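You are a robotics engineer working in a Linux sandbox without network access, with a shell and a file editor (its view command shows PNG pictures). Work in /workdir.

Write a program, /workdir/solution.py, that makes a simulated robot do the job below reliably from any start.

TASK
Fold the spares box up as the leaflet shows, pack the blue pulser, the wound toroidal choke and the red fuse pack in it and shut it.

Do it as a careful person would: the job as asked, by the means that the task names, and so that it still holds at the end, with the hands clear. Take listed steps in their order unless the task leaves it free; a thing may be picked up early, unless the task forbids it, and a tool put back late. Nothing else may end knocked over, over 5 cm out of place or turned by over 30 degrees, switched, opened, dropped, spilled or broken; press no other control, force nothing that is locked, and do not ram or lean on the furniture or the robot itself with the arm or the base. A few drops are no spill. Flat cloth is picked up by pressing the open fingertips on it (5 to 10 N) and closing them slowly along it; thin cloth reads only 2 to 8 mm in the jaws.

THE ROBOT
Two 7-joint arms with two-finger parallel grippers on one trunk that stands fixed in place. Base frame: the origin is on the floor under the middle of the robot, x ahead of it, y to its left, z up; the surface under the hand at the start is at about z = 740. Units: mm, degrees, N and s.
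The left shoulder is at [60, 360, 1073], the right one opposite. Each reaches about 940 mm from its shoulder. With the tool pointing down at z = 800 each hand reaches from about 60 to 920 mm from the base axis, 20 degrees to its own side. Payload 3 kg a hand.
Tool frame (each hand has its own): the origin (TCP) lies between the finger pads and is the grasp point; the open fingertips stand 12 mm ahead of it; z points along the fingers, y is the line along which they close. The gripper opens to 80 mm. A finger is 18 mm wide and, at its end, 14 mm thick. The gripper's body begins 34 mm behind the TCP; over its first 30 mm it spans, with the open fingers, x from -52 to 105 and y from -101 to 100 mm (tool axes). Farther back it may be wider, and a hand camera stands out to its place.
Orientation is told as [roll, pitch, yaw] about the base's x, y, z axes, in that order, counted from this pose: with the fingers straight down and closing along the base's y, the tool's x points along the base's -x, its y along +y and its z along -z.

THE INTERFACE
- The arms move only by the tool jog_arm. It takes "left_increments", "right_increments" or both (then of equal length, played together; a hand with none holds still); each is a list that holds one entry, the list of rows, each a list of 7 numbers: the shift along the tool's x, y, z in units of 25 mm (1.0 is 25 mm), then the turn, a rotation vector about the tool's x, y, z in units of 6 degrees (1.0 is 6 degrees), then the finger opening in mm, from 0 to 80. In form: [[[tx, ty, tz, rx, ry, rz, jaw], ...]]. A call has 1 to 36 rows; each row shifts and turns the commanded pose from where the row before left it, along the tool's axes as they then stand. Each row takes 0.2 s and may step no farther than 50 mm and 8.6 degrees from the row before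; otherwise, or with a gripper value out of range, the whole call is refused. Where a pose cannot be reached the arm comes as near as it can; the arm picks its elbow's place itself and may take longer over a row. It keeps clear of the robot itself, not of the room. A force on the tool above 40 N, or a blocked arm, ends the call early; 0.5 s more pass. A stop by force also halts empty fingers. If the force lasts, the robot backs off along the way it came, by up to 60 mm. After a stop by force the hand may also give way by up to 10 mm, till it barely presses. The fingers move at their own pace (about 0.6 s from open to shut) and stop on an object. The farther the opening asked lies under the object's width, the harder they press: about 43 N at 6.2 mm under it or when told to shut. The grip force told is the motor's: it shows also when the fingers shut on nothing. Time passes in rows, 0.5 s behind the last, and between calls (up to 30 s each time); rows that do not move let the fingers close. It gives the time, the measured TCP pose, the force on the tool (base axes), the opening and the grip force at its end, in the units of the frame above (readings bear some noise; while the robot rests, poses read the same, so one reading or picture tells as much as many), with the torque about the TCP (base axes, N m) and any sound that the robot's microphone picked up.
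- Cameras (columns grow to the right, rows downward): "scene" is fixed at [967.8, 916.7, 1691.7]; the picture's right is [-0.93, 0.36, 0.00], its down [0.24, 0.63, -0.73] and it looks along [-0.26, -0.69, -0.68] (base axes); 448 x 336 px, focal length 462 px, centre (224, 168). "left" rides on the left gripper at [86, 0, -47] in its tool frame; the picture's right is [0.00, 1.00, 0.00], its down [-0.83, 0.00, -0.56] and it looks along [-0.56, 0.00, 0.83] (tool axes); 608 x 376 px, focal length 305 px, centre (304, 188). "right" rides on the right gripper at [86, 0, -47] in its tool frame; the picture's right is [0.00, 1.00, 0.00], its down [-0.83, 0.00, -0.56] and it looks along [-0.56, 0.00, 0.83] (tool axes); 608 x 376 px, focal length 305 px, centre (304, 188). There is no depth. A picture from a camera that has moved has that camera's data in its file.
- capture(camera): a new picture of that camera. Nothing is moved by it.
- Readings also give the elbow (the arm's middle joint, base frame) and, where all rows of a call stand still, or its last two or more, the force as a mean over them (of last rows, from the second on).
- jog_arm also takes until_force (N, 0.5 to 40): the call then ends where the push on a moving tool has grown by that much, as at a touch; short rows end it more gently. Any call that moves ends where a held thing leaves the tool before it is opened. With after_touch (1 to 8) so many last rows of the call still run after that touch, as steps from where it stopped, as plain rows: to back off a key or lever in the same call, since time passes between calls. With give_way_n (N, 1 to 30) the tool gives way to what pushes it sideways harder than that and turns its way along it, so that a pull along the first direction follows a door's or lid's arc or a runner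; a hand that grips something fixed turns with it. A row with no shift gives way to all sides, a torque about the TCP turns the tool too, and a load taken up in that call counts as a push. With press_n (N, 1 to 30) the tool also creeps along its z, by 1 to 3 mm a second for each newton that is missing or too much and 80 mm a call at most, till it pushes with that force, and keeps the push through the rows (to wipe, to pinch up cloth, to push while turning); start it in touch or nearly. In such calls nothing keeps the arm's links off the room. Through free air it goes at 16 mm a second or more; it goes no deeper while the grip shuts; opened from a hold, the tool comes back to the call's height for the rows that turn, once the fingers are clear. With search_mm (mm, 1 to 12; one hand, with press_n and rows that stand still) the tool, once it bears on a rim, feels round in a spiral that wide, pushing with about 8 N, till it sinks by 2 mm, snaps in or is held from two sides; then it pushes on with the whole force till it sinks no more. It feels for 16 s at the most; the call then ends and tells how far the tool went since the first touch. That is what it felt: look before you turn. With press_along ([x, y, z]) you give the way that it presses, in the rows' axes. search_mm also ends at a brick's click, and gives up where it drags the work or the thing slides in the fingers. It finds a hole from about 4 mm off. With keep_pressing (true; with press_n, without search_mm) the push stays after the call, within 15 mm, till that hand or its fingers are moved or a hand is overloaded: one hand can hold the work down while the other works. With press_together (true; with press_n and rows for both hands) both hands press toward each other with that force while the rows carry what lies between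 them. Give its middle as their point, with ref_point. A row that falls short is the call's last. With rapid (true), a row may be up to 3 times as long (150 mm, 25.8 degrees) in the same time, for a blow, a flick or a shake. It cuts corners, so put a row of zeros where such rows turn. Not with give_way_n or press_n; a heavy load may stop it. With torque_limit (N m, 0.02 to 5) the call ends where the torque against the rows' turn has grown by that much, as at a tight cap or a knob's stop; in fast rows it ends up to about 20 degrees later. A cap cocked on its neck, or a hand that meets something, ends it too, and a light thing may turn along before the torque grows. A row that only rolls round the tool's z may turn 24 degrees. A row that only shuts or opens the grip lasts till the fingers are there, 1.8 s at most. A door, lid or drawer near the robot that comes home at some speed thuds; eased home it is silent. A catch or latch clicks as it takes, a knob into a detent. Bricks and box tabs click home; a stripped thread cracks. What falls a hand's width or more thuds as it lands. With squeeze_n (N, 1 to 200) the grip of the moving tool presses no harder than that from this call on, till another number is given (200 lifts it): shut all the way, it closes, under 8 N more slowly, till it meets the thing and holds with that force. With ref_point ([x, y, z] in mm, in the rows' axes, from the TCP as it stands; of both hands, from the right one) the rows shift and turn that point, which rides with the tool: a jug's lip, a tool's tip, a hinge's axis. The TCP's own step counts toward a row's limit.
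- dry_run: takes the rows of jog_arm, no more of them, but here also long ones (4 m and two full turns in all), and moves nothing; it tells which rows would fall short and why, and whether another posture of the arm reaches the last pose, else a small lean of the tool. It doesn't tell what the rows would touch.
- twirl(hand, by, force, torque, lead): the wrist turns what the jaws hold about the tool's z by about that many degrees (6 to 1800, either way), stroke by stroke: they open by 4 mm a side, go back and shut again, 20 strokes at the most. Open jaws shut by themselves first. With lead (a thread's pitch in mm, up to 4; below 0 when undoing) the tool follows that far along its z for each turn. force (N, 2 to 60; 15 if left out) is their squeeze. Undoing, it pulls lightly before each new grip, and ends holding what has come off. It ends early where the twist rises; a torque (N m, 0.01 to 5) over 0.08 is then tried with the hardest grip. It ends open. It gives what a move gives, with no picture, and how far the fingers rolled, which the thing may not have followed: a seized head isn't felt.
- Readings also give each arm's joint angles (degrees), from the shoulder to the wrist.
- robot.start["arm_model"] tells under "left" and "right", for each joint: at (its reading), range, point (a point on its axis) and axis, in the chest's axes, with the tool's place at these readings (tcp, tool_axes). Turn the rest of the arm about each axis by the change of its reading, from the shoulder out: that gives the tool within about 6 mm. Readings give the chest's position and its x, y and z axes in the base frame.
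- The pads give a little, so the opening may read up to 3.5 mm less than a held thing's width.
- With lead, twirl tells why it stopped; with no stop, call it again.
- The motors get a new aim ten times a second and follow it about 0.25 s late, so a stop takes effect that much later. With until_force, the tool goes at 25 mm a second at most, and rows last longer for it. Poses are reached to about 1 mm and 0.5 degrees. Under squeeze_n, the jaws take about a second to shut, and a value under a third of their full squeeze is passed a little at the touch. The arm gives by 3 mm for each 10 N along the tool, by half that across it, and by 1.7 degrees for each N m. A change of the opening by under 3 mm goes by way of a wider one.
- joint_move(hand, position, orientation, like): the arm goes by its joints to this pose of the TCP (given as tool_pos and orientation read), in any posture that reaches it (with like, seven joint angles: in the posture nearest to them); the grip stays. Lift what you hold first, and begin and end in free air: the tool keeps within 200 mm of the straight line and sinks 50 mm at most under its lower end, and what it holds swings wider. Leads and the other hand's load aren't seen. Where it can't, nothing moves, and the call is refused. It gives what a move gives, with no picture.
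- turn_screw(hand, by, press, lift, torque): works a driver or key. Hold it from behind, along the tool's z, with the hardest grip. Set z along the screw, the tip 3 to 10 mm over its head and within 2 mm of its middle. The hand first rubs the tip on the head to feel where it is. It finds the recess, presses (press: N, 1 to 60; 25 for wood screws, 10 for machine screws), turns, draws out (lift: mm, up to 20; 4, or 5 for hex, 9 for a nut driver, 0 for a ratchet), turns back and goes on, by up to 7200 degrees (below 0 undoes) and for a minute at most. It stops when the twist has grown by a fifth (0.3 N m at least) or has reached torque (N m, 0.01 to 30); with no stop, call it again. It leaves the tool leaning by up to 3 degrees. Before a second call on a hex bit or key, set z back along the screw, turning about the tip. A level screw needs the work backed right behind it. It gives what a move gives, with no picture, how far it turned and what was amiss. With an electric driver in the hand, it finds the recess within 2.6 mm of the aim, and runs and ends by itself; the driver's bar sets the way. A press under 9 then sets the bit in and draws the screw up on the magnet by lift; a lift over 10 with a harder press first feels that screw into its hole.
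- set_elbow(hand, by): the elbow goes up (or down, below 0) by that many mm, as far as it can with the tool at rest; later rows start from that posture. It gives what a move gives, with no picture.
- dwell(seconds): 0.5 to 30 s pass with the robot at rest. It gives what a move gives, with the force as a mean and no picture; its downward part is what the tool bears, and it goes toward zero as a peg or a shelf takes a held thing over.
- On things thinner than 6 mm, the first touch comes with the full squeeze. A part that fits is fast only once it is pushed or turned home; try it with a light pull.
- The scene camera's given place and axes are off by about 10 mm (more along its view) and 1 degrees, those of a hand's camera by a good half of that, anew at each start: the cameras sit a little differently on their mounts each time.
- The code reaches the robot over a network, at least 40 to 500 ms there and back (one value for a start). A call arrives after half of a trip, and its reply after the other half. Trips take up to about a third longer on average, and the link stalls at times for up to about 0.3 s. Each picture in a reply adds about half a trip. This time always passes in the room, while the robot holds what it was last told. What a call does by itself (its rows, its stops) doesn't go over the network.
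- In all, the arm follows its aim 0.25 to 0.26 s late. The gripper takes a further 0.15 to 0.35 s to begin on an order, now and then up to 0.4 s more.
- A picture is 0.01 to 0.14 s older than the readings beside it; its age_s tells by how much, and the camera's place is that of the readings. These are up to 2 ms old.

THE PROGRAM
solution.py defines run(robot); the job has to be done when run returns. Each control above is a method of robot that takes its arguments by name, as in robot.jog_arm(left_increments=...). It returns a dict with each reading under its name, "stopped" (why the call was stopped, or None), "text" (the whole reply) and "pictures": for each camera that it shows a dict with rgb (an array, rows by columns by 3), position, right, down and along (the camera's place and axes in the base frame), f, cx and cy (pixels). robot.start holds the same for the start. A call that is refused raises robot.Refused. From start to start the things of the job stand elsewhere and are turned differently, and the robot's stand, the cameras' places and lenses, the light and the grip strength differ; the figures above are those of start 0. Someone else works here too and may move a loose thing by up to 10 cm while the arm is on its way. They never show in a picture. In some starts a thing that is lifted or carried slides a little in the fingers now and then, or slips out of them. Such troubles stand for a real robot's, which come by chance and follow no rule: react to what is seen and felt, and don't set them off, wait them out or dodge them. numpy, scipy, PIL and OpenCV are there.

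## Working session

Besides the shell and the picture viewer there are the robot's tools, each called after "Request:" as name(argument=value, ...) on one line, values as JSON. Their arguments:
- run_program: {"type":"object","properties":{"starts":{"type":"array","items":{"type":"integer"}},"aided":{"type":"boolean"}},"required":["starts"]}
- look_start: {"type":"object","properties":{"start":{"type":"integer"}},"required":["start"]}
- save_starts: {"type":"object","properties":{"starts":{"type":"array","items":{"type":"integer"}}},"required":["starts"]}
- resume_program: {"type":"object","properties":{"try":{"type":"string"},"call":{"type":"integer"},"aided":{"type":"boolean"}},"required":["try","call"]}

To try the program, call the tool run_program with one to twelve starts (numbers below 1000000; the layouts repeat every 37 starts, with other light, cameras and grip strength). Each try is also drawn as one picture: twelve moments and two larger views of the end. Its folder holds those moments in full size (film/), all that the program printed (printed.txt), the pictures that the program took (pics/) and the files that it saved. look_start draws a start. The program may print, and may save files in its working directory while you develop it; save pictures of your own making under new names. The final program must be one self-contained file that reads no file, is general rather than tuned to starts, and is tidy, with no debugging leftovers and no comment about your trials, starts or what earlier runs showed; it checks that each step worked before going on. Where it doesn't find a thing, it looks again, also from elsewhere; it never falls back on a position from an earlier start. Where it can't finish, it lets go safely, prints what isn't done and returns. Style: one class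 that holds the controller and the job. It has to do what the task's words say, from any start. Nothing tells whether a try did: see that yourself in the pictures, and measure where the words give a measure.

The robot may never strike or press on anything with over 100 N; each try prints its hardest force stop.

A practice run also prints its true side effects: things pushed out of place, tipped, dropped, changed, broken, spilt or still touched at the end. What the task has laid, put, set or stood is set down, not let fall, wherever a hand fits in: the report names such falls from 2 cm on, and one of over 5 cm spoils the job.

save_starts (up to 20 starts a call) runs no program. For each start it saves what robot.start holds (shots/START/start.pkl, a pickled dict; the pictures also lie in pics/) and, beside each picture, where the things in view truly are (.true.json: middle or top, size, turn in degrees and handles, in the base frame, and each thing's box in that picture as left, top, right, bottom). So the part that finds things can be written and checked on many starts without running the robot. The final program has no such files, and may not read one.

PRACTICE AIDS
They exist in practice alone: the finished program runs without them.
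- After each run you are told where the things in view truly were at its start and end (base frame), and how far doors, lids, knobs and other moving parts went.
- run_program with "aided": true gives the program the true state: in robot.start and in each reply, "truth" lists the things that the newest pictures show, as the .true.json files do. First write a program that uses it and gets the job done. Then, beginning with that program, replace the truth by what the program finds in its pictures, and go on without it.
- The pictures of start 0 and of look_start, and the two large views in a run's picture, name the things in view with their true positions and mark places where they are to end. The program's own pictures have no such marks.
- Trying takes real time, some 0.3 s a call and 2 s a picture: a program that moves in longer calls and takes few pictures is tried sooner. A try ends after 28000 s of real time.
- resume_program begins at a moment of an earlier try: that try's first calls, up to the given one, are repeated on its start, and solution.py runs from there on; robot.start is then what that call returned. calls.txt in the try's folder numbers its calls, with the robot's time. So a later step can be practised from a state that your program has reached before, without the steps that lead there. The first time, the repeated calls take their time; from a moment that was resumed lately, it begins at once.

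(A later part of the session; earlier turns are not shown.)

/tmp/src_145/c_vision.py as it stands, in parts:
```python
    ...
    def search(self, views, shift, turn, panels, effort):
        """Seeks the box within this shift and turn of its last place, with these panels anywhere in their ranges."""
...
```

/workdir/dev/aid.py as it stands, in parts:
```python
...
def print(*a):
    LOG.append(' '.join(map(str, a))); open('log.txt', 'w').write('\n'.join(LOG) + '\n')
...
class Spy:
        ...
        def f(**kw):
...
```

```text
truly, at the start (base frame, mm): spares box middle [417.0, 5.0, 741.0], turned -65.0 degrees; blue pulser middle [834.0, -250.0, 750.0], turned 176.0 degrees; spares box inside top [418.0, 6.0, 743.0], turned -65.0 degrees; wound toroidal choke middle [573.0, -161.0, 750.0], turned 178.0 degrees; red fuse pack middle [294.0, -193.0, 750.0], turned -1.0 degrees; leaflet middle [508.0, -371.0, 873.0], turned 179.0 degrees; spares box left side middle [372.0, 101.0, 741.0], turned to 0.0 degrees (shut 90.0, open 0.0); spares box back wall middle [510.0, 49.0, 741.0], turned to -0.0 degrees (shut 90.0, open 0.0); spares box left back ear middle [464.0, 144.0, 741.0], turned to 0.0 degrees (shut 90.0, open 0.0); spares box front wall middle [324.0, -39.0, 741.0], turned to -0.0 degrees (shut 90.0, open 0.0); spares box left front ear middle [277.0, 55.0, 741.0], turned to -0.0 degrees (shut 90.0, open 0.0); spares box wall top middle [299.0, -51.0, 741.0], turned to -0.0 degrees (shut 90.0, open 0.0); spares box right side middle [462.0, -90.0, 741.0], turned to -0.0 degrees (shut 90.0, open 0.0); spares box right front ear middle [367.0, -135.0, 741.0], turned to -0.0 degrees (shut 90.0, open 0.0); spares box inner wall middle [274.0, -62.0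, 741.0], turned to 0.0 degrees (shut 90.0, open 0.0); spares box right back ear middle [555.0, -46.0, 741.0], turned to 0.0 degrees (shut 90.0, open 0.0)
truly, at the end (base frame, mm): spares box wall top middle [356.0, -35.0, 790.0], turned to 83.2 degrees (shut 90.0, open 0.0); spares box lid middle [430.0, 3.0, 789.0], turned to 93.0 degrees (shut 90.0, open 0.0); spares box lid flap middle [363.0, -31.0, 769.0], turned to 86.6 degrees (shut 90.0, open 0.0); spares box inner wall middle [359.0, -33.0, 767.0], turned to 95.9 degrees (shut 90.0, open 0.0); spares box front wall middle [353.0, -36.0, 766.0], turned to 89.4 degrees (shut 90.0, open 0.0); spares box back wall middle [495.0, 36.0, 766.0], turned to 87.4 degrees (shut 90.0, open 0.0); spares box right lid wing middle [461.0, -65.0, 771.0], turned to 98.7 degrees (shut 90.0, open 0.0); spares box right side middle [460.0, -73.0, 766.0], turned to 90.4 degrees (shut 90.0, open 0.0); spares box left lid wing middle [394.0, 68.0, 771.0], turned to 98.7 degrees (shut 90.0, open 0.0); spares box left side middle [387.0, 73.0, 766.0], turned to 89.4 degrees (shut 90.0, open 0.0); leaflet middle [508.0, -371.0, 873.0], turned 179.0 degrees; small toroid middle [922.0, 45.0, 757.0], turned 180.0 degrees
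truly, parts that move: spares box left side turns from 90 (shut) to 0 (open) degrees: 0 at the start, 0 to 155.7 on the way, 89.4 at the end; spares box back wall turns from 90 (shut) to 0 (open) degrees: -0 at the start, -0.8 to 90.5 on the way, 87.4 at the end; spares box left back ear turns from 90 (shut) to 0 (open) degrees: 0 at the start, -61.5 to 95.3 on the way, 89.4 at the end; spares box front wall turns from 90 (shut) to 0 (open) degrees: -0 at the start, -0.2 to 90.7 on the way, 89.4 at the end; spares box left front ear turns from 90 (shut) to 0 (open) degrees: -0 at the start, -61.5 to 90.2 on the way, 89.6 at the end; spares box wall top turns from 90 (shut) to 0 (open) degrees: -0 at the start, -0 to 89 on the way, 83.2 at the end; spares box right side turns from 90 (shut) to 0 (open) degrees: -0 at the start, -0 to 155.8 on the way, 90.4 at the end; spares box right front ear turns from 90 (shut) to 0 (open) degrees: -0 at the start, -61.6 to 92 on the way, 89.6 at the end

start 397: the program ran to its end; ended at 727 s after 284 calls; force stops 0; side effects: none; picture: runs/145_start397/film.png
truly, at the start (base frame, mm): spares box middle [665.0, 41.0, 741.0], turned 84.0 degrees; blue pulser middle [840.0, -138.0, 750.0], turned -149.0 degrees; spares box inside top [663.0, 42.0, 743.0], turned 84.0 degrees; wound toroidal choke middle [603.0, -203.0, 750.0], turned 163.0 degrees; red fuse pack middle [481.0, -178.0, 750.0], turned 94.0 degrees; leaflet middle [721.0, -375.0, 873.0], turned 177.0 degrees; spares box right lid wing middle [472.0, 159.0, 741.0], turned to 0.0 degrees (shut 90.0, open 0.0); spares box right back ear middle [574.0, 158.0, 741.0], turned to 0.0 degrees (shut 90.0, open 0.0); spares box lid middle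 [465.0, 64.0, 741.0], turned to -0.0 degrees (shut 90.0, open 0.0); spares box back wall middle [562.0, 53.0, 741.0], turned to -0.0 degrees (shut 90.0, open 0.0); spares box lid flap middle [372.0, 74.0, 741.0], turned to 0.0 degrees (shut 90.0, open 0.0); spares box right side middle [676.0, 146.0, 741.0], turned to -0.0 degrees (shut 90.0, open 0.0); spares box left lid wing middle [451.0, -31.0, 741.0], turned to 0.0 degrees (shut 90.0, open 0.0); spares box left back ear middle [551.0, -52.0, 741.0], turned to 0.0 degrees (shut 90.0, open 0.0); spares box left side middle [653.0, -64.0, 741.0], turned to -0.0 degrees (shut 90.0, open 0.0); spares box left front ear middle [757.0, -75.0, 741.0], turned to -0.0 degrees (shut 90.0, open 0.0)
truly, at the end (base frame, mm): spares box middle [580.0, 58.0, 741.0], turned 84.0 degrees; spares box wall top middle [655.0, 50.0, 790.0], turned to 85.4 degrees (shut 90.0, open 0.0); spares box lid middle [572.0, 59.0, 790.0], turned to 92.2 degrees (shut 90.0, open 0.0); spares box lid flap middle [647.0, 51.0, 771.0], turned to 87.3 degrees (shut 90.0, open 0.0); spares box inner wall middle [651.0, 51.0, 766.0], turned to 93.7 degrees (shut 90.0, open 0.0); spares box front wall middle [659.0, 50.0, 766.0], turned to 89.4 degrees (shut 90.0, open 0.0); spares box left lid wing middle [568.0, -15.0, 772.0], turned to 99.0 degrees (shut 90.0, open 0.0); spares box back wall middle [500.0, 66.0, 766.0], turned to 87.4 degrees (shut 90.0, open 0.0); spares box left side middle [571.0, -23.0, 766.0], turned to 90.1 degrees (shut 90.0, open 0.0); spares box right lid wing middle [583.0, 132.0, 772.0], turned to 99.5 degrees (shut 90.0, open 0.0); spares box right side middle [588.0, 139.0, 766.0], turned to 89.8 degrees (shut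 90.0, open 0.0); small toroid middle [972.0, 45.0, 757.0], turned 180.0 degrees; leaflet middle [721.0, -375.0, 873.0], turned 177.0 degrees
truly, parts that move: spares box right lid wing turns from 90 (shut) to 0 (open) degrees: 0 at the start, -1.1 to 172 on the way, 99.5 at the end; spares box right back ear turns from 90 (shut) to 0 (open) degrees: 0 at the start, -54 to 92 on the way, 89.4 at the end; spares box lid turns from 90 (shut) to 0 (open) degrees: -0 at the start, -0.6 to 92.2 on the way, 92.2 at the end; spares box back wall turns from 90 (shut) to 0 (open) degrees: -0 at the start, -1.4 to 90.5 on the way, 87.4 at the end; spares box lid flap turns from 90 (shut) to 0 (open) degrees: 0 at the start, 0 to 123.2 on the way, 87.3 at the end; spares box right side turns from 90 (shut) to 0 (open) degrees: -0 at the start, -0.1 to 153.6 on the way, 89.8 at the end; spares box left lid wing turns from 90 (shut) to 0 (open) degrees: 0 at the start, 0 to 172 on the way, 99 at the end; spares box left back ear turns from 90 (shut) to 0 (open) degrees: 0 at the start, -56.5 to 94.6 on the way, 89.4 at the end

start 405: the program ran to its end; ended at 643 s after 269 calls; force stops 0; side effects: none; picture: runs/145_start405/film.png
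truly, at the start (base frame, mm): spares box middle [564.0, -86.0, 741.0], turned 68.0 degrees; blue pulser middle [800.0, -240.0, 750.0], turned -124.0 degrees; spares box inside top [562.0, -85.0, 743.0], turned 68.0 degrees; wound toroidal choke middle [384.0, -225.0, 750.0], turned -16.0 degrees; red fuse pack middle [494.0, -259.0, 750.0], turned 123.0 degrees; leaflet middle [556.0, -417.0, 873.0], turned -176.0 degrees; spares box right back ear middle [509.0, 51.0, 741.0], turned to 0.0 degrees (shut 90.0, open 0.0); spares box back wall middle [468.0, -47.0, 741.0], turned to -0.0 degrees (shut 90.0, open 0.0); spares box right lid wing middle [411.0, 80.0, 741.0], turned to 0.0 degrees (shut 90.0, open 0.0); spares box lid middle [378.0, -9.0, 741.0], turned to 0.0 degrees (shut 90.0, open 0.0); spares box right side middle [604.0, 12.0, 741.0], turned to 0.0 degrees (shut 90.0, open 0.0); spares box left back ear middle [429.0, -144.0, 741.0], turned to 0.0 degrees (shut 90.0, open 0.0); spares box left lid wing middle [338.0, -96.0, 741.0], turned to 0.0 degrees (shut 90.0, open 0.0); spares box lid flap middle [291.0, 26.0, 741.0], turned to -0.0 degrees (shut 90.0, open 0.0); spares box left side middle [523.0, -184.0, 741.0], turned to -0.0 degrees (shut 90.0, open 0.0); spares box right front ear middle [701.0, -28.0, 741.0], turned to -0.0 degrees (shut 90.0, open 0.0)
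truly, at the end (base frame, mm): spares box wall top middle [697.0, -139.0, 790.0], turned to 85.6 degrees (shut 90.0, open 0.0); spares box inner wall middle [693.0, -137.0, 766.0], turned to 93.6 degrees (shut 90.0, open 0.0); spares box lid middle [621.0, -105.0, 788.0], turned to 93.9 degrees (shut 90.0, open 0.0); spares box lid flap middle [689.0, -135.0, 766.0], turned to 85.8 degrees (shut 90.0, open 0.0); spares box front wall middle [700.0, -140.0, 766.0], turned to 89.4 degrees (shut 90.0, open 0.0); spares box back wall middle [554.0, -75.0, 766.0], turned to 87.5 degrees (shut 90.0, open 0.0); spares box left lid wing middle [593.0, -174.0, 769.0], turned to 98.7 degrees (shut 90.0, open 0.0); spares box left side middle [594.0, -182.0, 766.0], turned to 89.8 degrees (shut 90.0, open 0.0); spares box right lid wing middle [654.0, -38.0, 769.0], turned to 98.9 degrees (shut 90.0, open 0.0); spares box right side middle [661.0, -33.0, 766.0], turned to 89.5 degrees (shut 90.0, open 0.0); leaflet middle [556.0, -417.0, 873.0], turned -176.0 degrees; small toroid middle [972.0, -5.0, 757.0], turned 180.0 degrees; strike ring middle [1040.0, -170.0, 755.0], turned 180.0 degrees; ring rest middle [1040.0, -170.0, 745.0], turned 180.0 degrees
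truly, parts that move: spares box right back ear turns from 90 (shut) to 0 (open) degrees: 0 at the start, -30.4 to 93.5 on the way, 89.6 at the end; spares box back wall turns from 90 (shut) to 0 (open) degrees: -0 at the start, -1.2 to 90.5 on the way, 87.5 at the end; spares box right lid wing turns from 90 (shut) to 0 (open) degrees: 0 at the start, 0 to 172 on the way, 98.9 at the end; spares box lid turns from 90 (shut) to 0 (open) degrees: 0 at the start, -0.4 to 93.9 on the way, 93.9 at the end; spares box right side turns from 90 (shut) to 0 (open) degrees: 0 at the start, 0 to 147.6 on the way, 89.5 at the end; spares box left back ear turns from 90 (shut) to 0 (open) degrees: 0 at the start, -55.5 to 95.2 on the way, 89.4 at the end; spares box left lid wing turns from 90 (shut) to 0 (open) degrees: 0 at the start, 0 to 172 on the way, 98.7 at the end; spares box lid flap turns from 90 (shut) to 0 (open) degrees: -0 at the start, -0.1 to 125.2 on the way, 85.8 at the end

start 371: the program ran to its end; ended at 636 s after 279 calls; force stops 1, the hardest at 40 N; side effects: none; picture: runs/145_start371/film.png
truly, at the start (base frame, mm): spares box middle [553.0, 31.0, 741.0], turned -91.0 degrees; blue pulser middle [772.0, -183.0, 750.0], turned 91.0 degrees; spares box inside top [555.0, 31.0, 743.0], turned -91.0 degrees; wound toroidal choke middle [447.0, -240.0, 750.0], turned -167.0 degrees; red fuse pack middle [642.0, -201.0, 750.0], turned 151.0 degrees; leaflet middle [589.0, -381.0, 873.0], turned 179.0 degrees; spares box left side middle [555.0, 136.0, 741.0], turned to -0.0 degrees (shut 90.0, open 0.0); spares box front wall middle [450.0, 33.0, 741.0], turned to -0.0 degrees (shut 90.0, open 0.0); spares box left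 front ear middle [450.0, 138.0, 741.0], turned to -0.0 degrees (shut 90.0, open 0.0); spares box wall top middle [422.0, 33.0, 741.0], turned to -0.0 degrees (shut 90.0, open 0.0); spares box inner wall middle [395.0, 34.0, 741.0], turned to 0.0 degrees (shut 90.0, open 0.0); spares box left back ear middle [658.0, 134.0, 741.0], turned to 0.0 degrees (shut 90.0, open 0.0); spares box back wall middle [656.0, 29.0, 741.0], turned to -0.0 degrees (shut 90.0, open 0.0); spares box right side middle [551.0, -75.0, 741.0], turned to 0.0 degrees (shut 90.0, open 0.0); spares box right front ear middle [446.0, -73.0, 741.0], turned to -0.0 degrees (shut 90.0, open 0.0); spares box right back ear middle [654.0, -77.0, 741.0], turned to 0.0 degrees (shut 90.0, open 0.0)
truly, at the end (base frame, mm): spares box wall top middle [362.0, 24.0, 790.0], turned to 81.6 degrees (shut 90.0, open 0.0); spares box lid middle [444.0, 26.0, 788.0], turned to 92.5 degrees (shut 90.0, open 0.0); spares box inner wall middle [366.0, 24.0, 767.0], turned to 97.5 degrees (shut 90.0, open 0.0); spares box lid flap middle [369.0, 25.0, 766.0], turned to 87.5 degrees (shut 90.0, open 0.0); spares box front wall middle [358.0, 24.0, 766.0], turned to 89.5 degrees (shut 90.0, open 0.0); spares box back wall middle [517.0, 28.0, 766.0], turned to 88.9 degrees (shut 90.0, open 0.0); spares box right lid wing middle [443.0, -48.0, 769.0], turned to 98.6 degrees (shut 90.0, open 0.0); spares box right side middle [439.0, -56.0, 766.0], turned to 89.9 degrees (shut 90.0, open 0.0); spares box left lid wing middle [439.0, 100.0, 769.0], turned to 98.7 degrees (shut 90.0, open 0.0); spares box left side middle [436.0, 108.0, 766.0], turned to 89.4 degrees (shut 90.0, open 0.0); small toroid middle [938.0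, 46.0, 757.0], turned 179.0 degrees; leaflet middle [589.0, -381.0, 873.0], turned 179.0 degrees
truly, parts that move: spares box left side turns from 90 (shut) to 0 (open) degrees: -0 at the start, -0 to 152.3 on the way, 89.4 at the end; spares box front wall turns from 90 (shut) to 0 (open) degrees: -0 at the start, -0.1 to 90.6 on the way, 89.5 at the end; spares box left front ear turns from 90 (shut) to 0 (open) degrees: -0 at the start, -49.3 to 91.2 on the way, 89.6 at the end; spares box wall top turns from 90 (shut) to 0 (open) degrees: -0 at the start, -0 to 87.3 on the way, 81.6 at the end; spares box inner wall turns from 90 (shut) to 0 (open) degrees: 0 at the start, 0 to 136 on the way, 97.5 at the end; spares box left back ear turns from 90 (shut) to 0 (open) degrees: 0 at the start, -49.2 to 93.7 on the way, 89.5 at the end; spares box back wall turns from 90 (shut) to 0 (open) degrees: -0 at the start, -0.6 to 90.5 on the way, 88.9 at the end; spares box right side turns from 90 (shut) to 0 (open) degrees: 0 at the start, 0 to 155.6 on the way, 89.9 at the end

start 388: the program ran to its end; ended at 617 s after 250 calls; force stops 1, the hardest at 40 N; side effects: none; picture: runs/145_start388/film.png
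truly, at the start (base frame, mm): spares box middle [608.0, 199.0, 741.0], turned -48.0 degrees; blue pulser middle [750.0, 54.0, 750.0], turned -2.0 degrees; spares box inside top [610.0, 201.0, 743.0], turned -48.0 degrees; wound toroidal choke middle [654.0, -23.0, 750.0], turned 31.0 degrees; red fuse pack middle [758.0, -168.0, 750.0], turned -35.0 degrees; spares box left side middle [538.0, 278.0, 741.0], turned to 0.0 degrees (shut 90.0, open 0.0); spares box left back ear middle [615.0, 347.0, 741.0], turned to 0.0 degrees (shut 90.0, open 0.0); spares box left front ear middle [460.0, 209.0, 741.0], turned to -0.0 degrees (shut 90.0, open 0.0); spares box back wall middle [685.0, 268.0, 741.0], turned to -0.0 degrees (shut 90.0, open 0.0); spares box front wall middle [531.0, 131.0, 741.0], turned to -0.0 degrees (shut 90.0, open 0.0); spares box left lid wing middle [698.0, 406.0, 741.0], turned to 0.0 degrees (shut 90.0, open 0.0); spares box wall top middle [511.0, 113.0, 741.0], turned to -0.0 degrees (shut 90.0, open 0.0); spares box inner wall middle [490.0, 95.0, 741.0], turned to 0.0 degrees (shut 90.0, open 0.0); spares box right front ear middle [600.0, 51.0, 741.0], turned to -0.0 degrees (shut 90.0, open 0.0); spares box lid middle [759.0, 333.0, 741.0], turned to 0.0 degrees (shut 90.0, open 0.0); spares box right side middle [678.0, 120.0, 741.0], turned to 0.0 degrees (shut 90.0, open 0.0)
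truly, at the end (base frame, mm): spares box wall top middle [414.0, 8.0, 790.0], turned to 84.6 degrees (shut 90.0, open 0.0); spares box lid middle [475.0, 64.0, 789.0], turned to 92.7 degrees (shut 90.0, open 0.0); spares box lid flap middle [420.0, 13.0, 770.0], turned to 87.0 degrees (shut 90.0, open 0.0); spares box inner wall middle [416.0, 10.0, 766.0], turned to 94.5 degrees (shut 90.0, open 0.0); spares box front wall middle [411.0, 5.0, 766.0], turned to 89.4 degrees (shut 90.0, open 0.0); spares box back wall middle [528.0, 114.0, 766.0], turned to 87.4 degrees (shut 90.0, open 0.0); spares box right lid wing middle [523.0, 8.0, 771.0], turned to 98.7 degrees (shut 90.0, open 0.0); spares box right side middle [525.0, 0.0, 766.0], turned to 90.3 degrees (shut 90.0, open 0.0); spares box left lid wing middle [422.0, 116.0, 771.0], turned to 98.6 degrees (shut 90.0, open 0.0); spares box left side middle [414.0, 119.0, 766.0], turned to 89.3 degrees (shut 90.0, open 0.0)
truly, parts that move: spares box left side turns from 90 (shut) to 0 (open) degrees: 0 at the start, 0 to 152.2 on the way, 89.3 at the end; spares box left back ear turns from 90 (shut) to 0 (open) degrees: 0 at the start, -49.2 to 97.7 on the way, 89.4 at the end; spares box left front ear turns from 90 (shut) to 0 (open) degrees: -0 at the start, -49.2 to 90.9 on the way, 89.6 at the end; spares box back wall turns from 90 (shut) to 0 (open) degrees: -0 at the start, -1 to 90.5 on the way, 87.4 at the end; spares box front wall turns from 90 (shut) to 0 (open) degrees: -0 at the start, -0.1 to 90.7 on the way, 89.4 at the end; spares box left lid wing turns from 90 (shut) to 0 (open) degrees: 0 at the start, 0 to 172 on the way, 98.6 at the end; spares box wall top turns from 90 (shut) to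 0 (open) degrees: -0 at the start, -0 to 87.5 on the way, 84.6 at the end; spares box inner wall turns from 90 (shut) to 0 (open) degrees: 0 at the start, 0 to 127.3 on the way, 94.5 at the end

start 395: the program ran to its end; ended at 673 s after 301 calls; force stops 0; side effects: none; picture: runs/145_start395/film.png
truly, at the start (base frame, mm): spares box middle [541.0, -37.0, 741.0], turned -80.0 degrees; blue pulser middle [769.0, -202.0, 750.0], turned -125.0 degrees; spares box inside top [542.0, -37.0, 743.0], turned -80.0 degrees; wound toroidal choke middle [679.0, -194.0, 750.0], turned -137.0 degrees; red fuse pack middle [263.0, -281.0, 750.0], turned -46.0 degrees; leaflet middle [531.0, -386.0, 873.0], turned 176.0 degrees; spares box left back ear middle [624.0, 84.0, 741.0], turned to 0.0 degrees (shut 90.0, open 0.0); spares box left side middle [523.0, 67.0, 741.0], turned to 0.0 degrees (shut 90.0, open 0.0); spares box left lid wing middle [726.0, 91.0, 741.0], turned to 0.0 degrees (shut 90.0, open 0.0); spares box back wall middle [642.0, -20.0, 741.0], turned to -0.0 degrees (shut 90.0, open 0.0); spares box left front ear middle [420.0, 50.0, 741.0], turned to -0.0 degrees (shut 90.0, open 0.0); spares box lid middle [739.0, -4.0, 741.0], turned to 0.0 degrees (shut 90.0, open 0.0); spares box right front ear middle [455.0, -159.0, 741.0], turned to -0.0 degrees (shut 90.0, open 0.0); spares box front wall middle [439.0, -54.0, 741.0], turned to -0.0 degrees (shut 90.0, open 0.0); spares box wall top middle [412.0, -59.0, 741.0], turned to -0.0 degrees (shut 90.0, open 0.0); spares box right back ear middle [659.0, -124.0, 741.0], turned to 0.0 degrees (shut 90.0, open 0.0)
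truly, at the end (base frame, mm): spares box wall top middle [357.0, -81.0, 790.0], turned to 82.6 degrees (shut 90.0, open 0.0); spares box lid middle [438.0, -66.0, 788.0], turned to 92.2 degrees (shut 90.0, open 0.0); spares box inner wall middle [361.0, -80.0, 767.0], turned to 96.5 degrees (shut 90.0, open 0.0); spares box lid flap middle [365.0, -80.0, 766.0], turned to 87.9 degrees (shut 90.0, open 0.0); spares box front wall middle [354.0, -82.0, 766.0], turned to 89.4 degrees (shut 90.0, open 0.0); spares box back wall middle [510.0, -51.0, 766.0], turned to 89.3 degrees (shut 90.0, open 0.0); spares box right lid wing middle [449.0, -139.0, 769.0], turned to 98.8 degrees (shut 90.0, open 0.0); spares box right side middle [448.0, -147.0, 766.0], turned to 89.9 degrees (shut 90.0, open 0.0); spares box left lid wing middle [421.0, 7.0, 769.0], turned to 98.9 degrees (shut 90.0, open 0.0); spares box left side middle [416.0, 14.0, 766.0], turned to 89.3 degrees (shut 90.0, open 0.0); leaflet middle [531.0, -386.0, 873.0], turned 176.0 degrees; small toroid middle [922.0, 45.0, 757.0], turned 180.0 degrees
truly, parts that move: spares box left back ear turns from 90 (shut) to 0 (open) degrees: 0 at the start, -54.5 to 94.3 on the way, 89.5 at the end; spares box left side turns from 90 (shut) to 0 (open) degrees: 0 at the start, 0 to 153.7 on the way, 89.3 at the end; spares box left lid wing turns from 90 (shut) to 0 (open) degrees: 0 at the start, 0 to 172 on the way, 98.9 at the end; spares box back wall turns from 90 (shut) to 0 (open) degrees: -0 at the start, -0.8 to 90.5 on the way, 89.3 at the end; spares box left front ear turns from 90 (shut) to 0 (open) degrees: -0 at the start, -54.5 to 90.9 on the way, 89.6 at the end; spares box lid turns from 90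 (shut) to 0 (open) degrees: 0 at the start, -0.3 to 92.2 on the way, 92.2 at the end; spares box right front ear turns from 90 (shut) to 0 (open) degrees: -0 at the start, -53.7 to 92.3 on the way, 89.6 at the end; spares box front wall turns from 90 (shut) to 0 (open) degrees: -0 at the start, -0.3 to 90.7 on the way, 89.4 at the end
```

```bash
cd /workdir && dev/S 145; cat > dev/PR <<'E'
#!/bin/bash
# press_tabs summary
for r in /workdir/runs/$1*; do echo -n "$(basename $r) "; grep press_tabs $r/log.txt | python3 -c "
import sys,re
for l in list(sys.stdin):
    m=re.search(r'B\[(.*?)\] F\[(.*?)\]',l); p=m.group(1).split(); f=m.group(2).split(); w=re.search(r'WT=(\d+)',l)
    print(f'z{float(p[2]):.0f}:{f[1]},{f[2]}'+(' WT'+w.group(1) if w else '')+('!' if 'stopped' in l else '')+('C' if 'click' in l else ''),end=' | ')
print()"; done
E
chmod +x dev/PR; dev/PR 145
```

```text
== 145_start371
  end LS88 RS90 RF90 RB89 LF90 LB90 WT82 IW98 FW90 FL88 LW99 RW99 LID92 BW90
== 145_start388
  #99 fit // q0.83 err[0.2 -1. -0.3] FW24/41
  #215 part // pulser True [-5.8 0.6 -14. ] least0.86
  end LS89 RS89 RF90 RB89 LF90 LB89 WT85 IW93 FW90 FL87 LW99 RW99 LID93 BW87
== 145_start389
  #54 part // pack True [-7.2 -3.6 0.2] least0.86
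  #64 part // pack True [-7.7 -3.7 0.2] least0.86
  #99 part // pack True [-7.2 -3.8 -0.8] least0.86
  #106 part // pack True [-7.1 -3.4 0.1] least0.86
  #129 part // pack True [-6.7 -3.2 1.3] least0.86
  #302 fit // q0.71 err[-1.1 2. -0.4] FL77/88
  end LS89 RS91 RF90 RB89 LF90 LB90 WT82 IW97 FW90 FL88 LW98 RW99 LID91 BW87
== 145_start392
  #154 lift_edge t396 A[-125.8 199.2 5.8] F[0 0 0] w30 | box=[-1 0]0t0 // stopped in row 8 (right hand): t
  #212 travel t543 B[369.5 231. 86.7] F[-2 1 2] w0 | // stopped in row 3 (right hand): the held thing left the tool
  packing the blue pulser: a hand was stopped
  end LS89 RS90 RF90 RB88 LF90 LB89 WT83 IW96 FW90 FL87 LW99 RW99 LID93 BW87
== 145_start395
  #7 part // pack True [-9.2 -0.4 19. ] least0.6
  end LS89 RS90 RF90 RB89 LF90 LB89 WT83 IW96 FW90 FL88 LW99 RW99 LID92 BW90
== 145_start396
  #195 travel t529 B[269. 227.2 85.8] F[0 0 0] w0 | // stopped in row 9 (right hand): the held thing left the tool
  packing the blue pulser: a hand was stopped
  #249 fit // q0.84 err[1.2 -3. -0.2]
  end LS89 RS89 RF90 RB90 LF90 LB90 WT86 IW94 FW90 FL87 LW100 RW99 LID93 BW88
== 145_start397
  #127 roll_front t354 A[-1.4 77.2 47.2] F[1 -1 1] w61 | box=[0 -1]-1t0 // left hand out of reach, : row 1 (row 1: the arm would meet the other arm; short by 3.0 mm and 0.0 degrees)
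  left q[76. 26. -34. 150. -9. -7. 50.] e[154. 180. 1330.] right q[32. 46. 5. 99. -6. 36. -44.] e[297. -204. 1236.]
  end LS91 RS90 RF90 RB89 LF90 LB90 WT85 IW94 FW90 FL87 LW100 RW99 LID92 BW87
== 145_start399
  #7 part // pack False [-463. 132. -41.] () least0.6
  #100 rise t262 A[-13.4 112.9 6.7] F[-1 -1 1] w50 B[-0.3 -160.6 58.5] F[0 0 1] w12 | box=[2 0]0t0 // stopped in row 2 (left hand): th
  #205 fit // q0.57 err[0.4 -2.5 0.3]
  end LS88 RS89 RF90 RB90 LF90 LB89 WT83 IW96 FW90 FL89 LW98 RW99 LID91 BW88
== 145_start402
  #153 skim_table t366 A[-132.1 224.2 0.6] F[-1 0 2] w30 | box=[-1 2]-0t0 // stopped in row 3 (left hand): th
  #263 pick t569 B[78.6 -174. 2. ] F[0 1 0] w72 | // stopped in row 4 (right hand): t
  #301 fit // q0.71 err[1.2 0.2 -0.2] LID85/94 FL95/86
  end LS90 RS89 RF90 RB89 LF90 LB90 WT87 IW92 FW90 FL86 LW99 RW98 LID94 BW87
== 145_start403
  end LS89 RS90 RF89 RB89 LF90 LB90 WT83 IW96 FW89 FL86 LW99 RW99 LID94 BW88
== 145_start405
  #99 roll_front t275 A[0.8 73.7 45.9] F[1 1 8] w60 | // left hand out of reach, : row 1 (row 1: the arm would meet the other arm; short by 8.0 mm and 0.0 degrees)
  left q[55. 33. -12. 126. -17. 3. 39.] e[212. 174. 1294.] right q[48. 43. -26. 110. 32. 33. -67.] e[268. -186. 1254.]
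  #243 fit // q0.83 err[1. 0.4 0.3] RW113/99
  #243 part // choke True [1.1 0.7 -15. ] least0.86
  #269 fit // q0.70 err[1.1 0.9 -0.1] LID85/94 RW114/99 FL97/86
  end LS88 RS89 RF90 RB89 LF90 LB90 WT86 IW94 FW90 FL86 LW99 RW99 LID94 BW87
== 145_start440
  #267 fit // q0.83 err[-0.3 0.7 0. ] RS109/90
  #267 part // choke True [-0.6 0.3 15. ] least0.86
  #285 fit // q0.77 err[-0.9 -0. -0.2] RS106/90
  end LS90 RS89 RF90 RB89 LF90 LB90 WT83 IW96 FW90 FL87 LW99 RW98 LID93 BW90
145_start371 z7:-10,30 WT69 | z7:3,11 WT71 | z5:-10,28 WT86C | z5:2,11 | z7:0,0 | z53:1,0 | 
145_start388 z7:-12,30 WT69 | z7:3,14 WT72 | z5:-12,31 WT87C | z5:4,11 | z5:0,3 | z52:0,3 | 
145_start389 z7:-7,28 WT69 | z7:3,10 WT73 | z5:-10,28 WT87C | z5:1,6 | z9:1,0 | z55:0,-1 | 
145_start392 z7:-10,29 WT69 | z7:1,12 | z5:-9,29 WT88C | z5:1,4 | z9:0,0 WT86 | z56:0,1 | 
145_start395 z7:-12,33 WT70 | z7:0,8 | z5:-12,28 WT88C | z5:2,8 | z9:0,-1 | z54:0,0 | 
145_start396 z7:-12,29 WT69 | z7:1,12 | z5:-12,31 WT88C | z5:1,6 | z9:1,0 | z55:0,1 | 
145_start397 z6:0,31 WT82C | z6:5,18 | z6:1,7 | z52:0,4 | 
145_start399 z7:-11,29 WT69 | z7:4,14 WT71 | z5:-11,30 WT87C | z5:1,11 | z7:-1,-1 | z52:0,0 | 
145_start402 z7:-12,31 WT69 | z7:3,12 | z5:-11,32 WT88C | z5:2,7 | z9:0,0 WT86 | z55:-1,0 | 
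145_start403 z7:-13,31 WT69 | z7:2,11 | z5:-10,29 WT88C | z5:0,6 | z9:0,0 | z55:0,0 | 
145_start405 z6:-4,32 WT82C | z6:5,17 | z6:2,6 | z52:1,3 | 
145_start440 z7:-10,28 WT69 | z7:1,12 | z5:-9,31 WT88C | z5:1,5 | z10:1,0 | z55:0,0 | 
```

```bash
cd /workdir && dev/final && awk 'length>120' solution.py | wc -l && wc solution.py && diff -r src /tmp/src_145 && echo same; cp solution.py /tmp/final_146.py; md5sum solution.py; grep -n "truth\|Logged\|open(\|imwrite\|save" solution.py | head
```

```text
0
 1398  9238 75534 solution.py
same
7a10ed9e6849e75c39e7e0cdb6424ad4  solution.py
```

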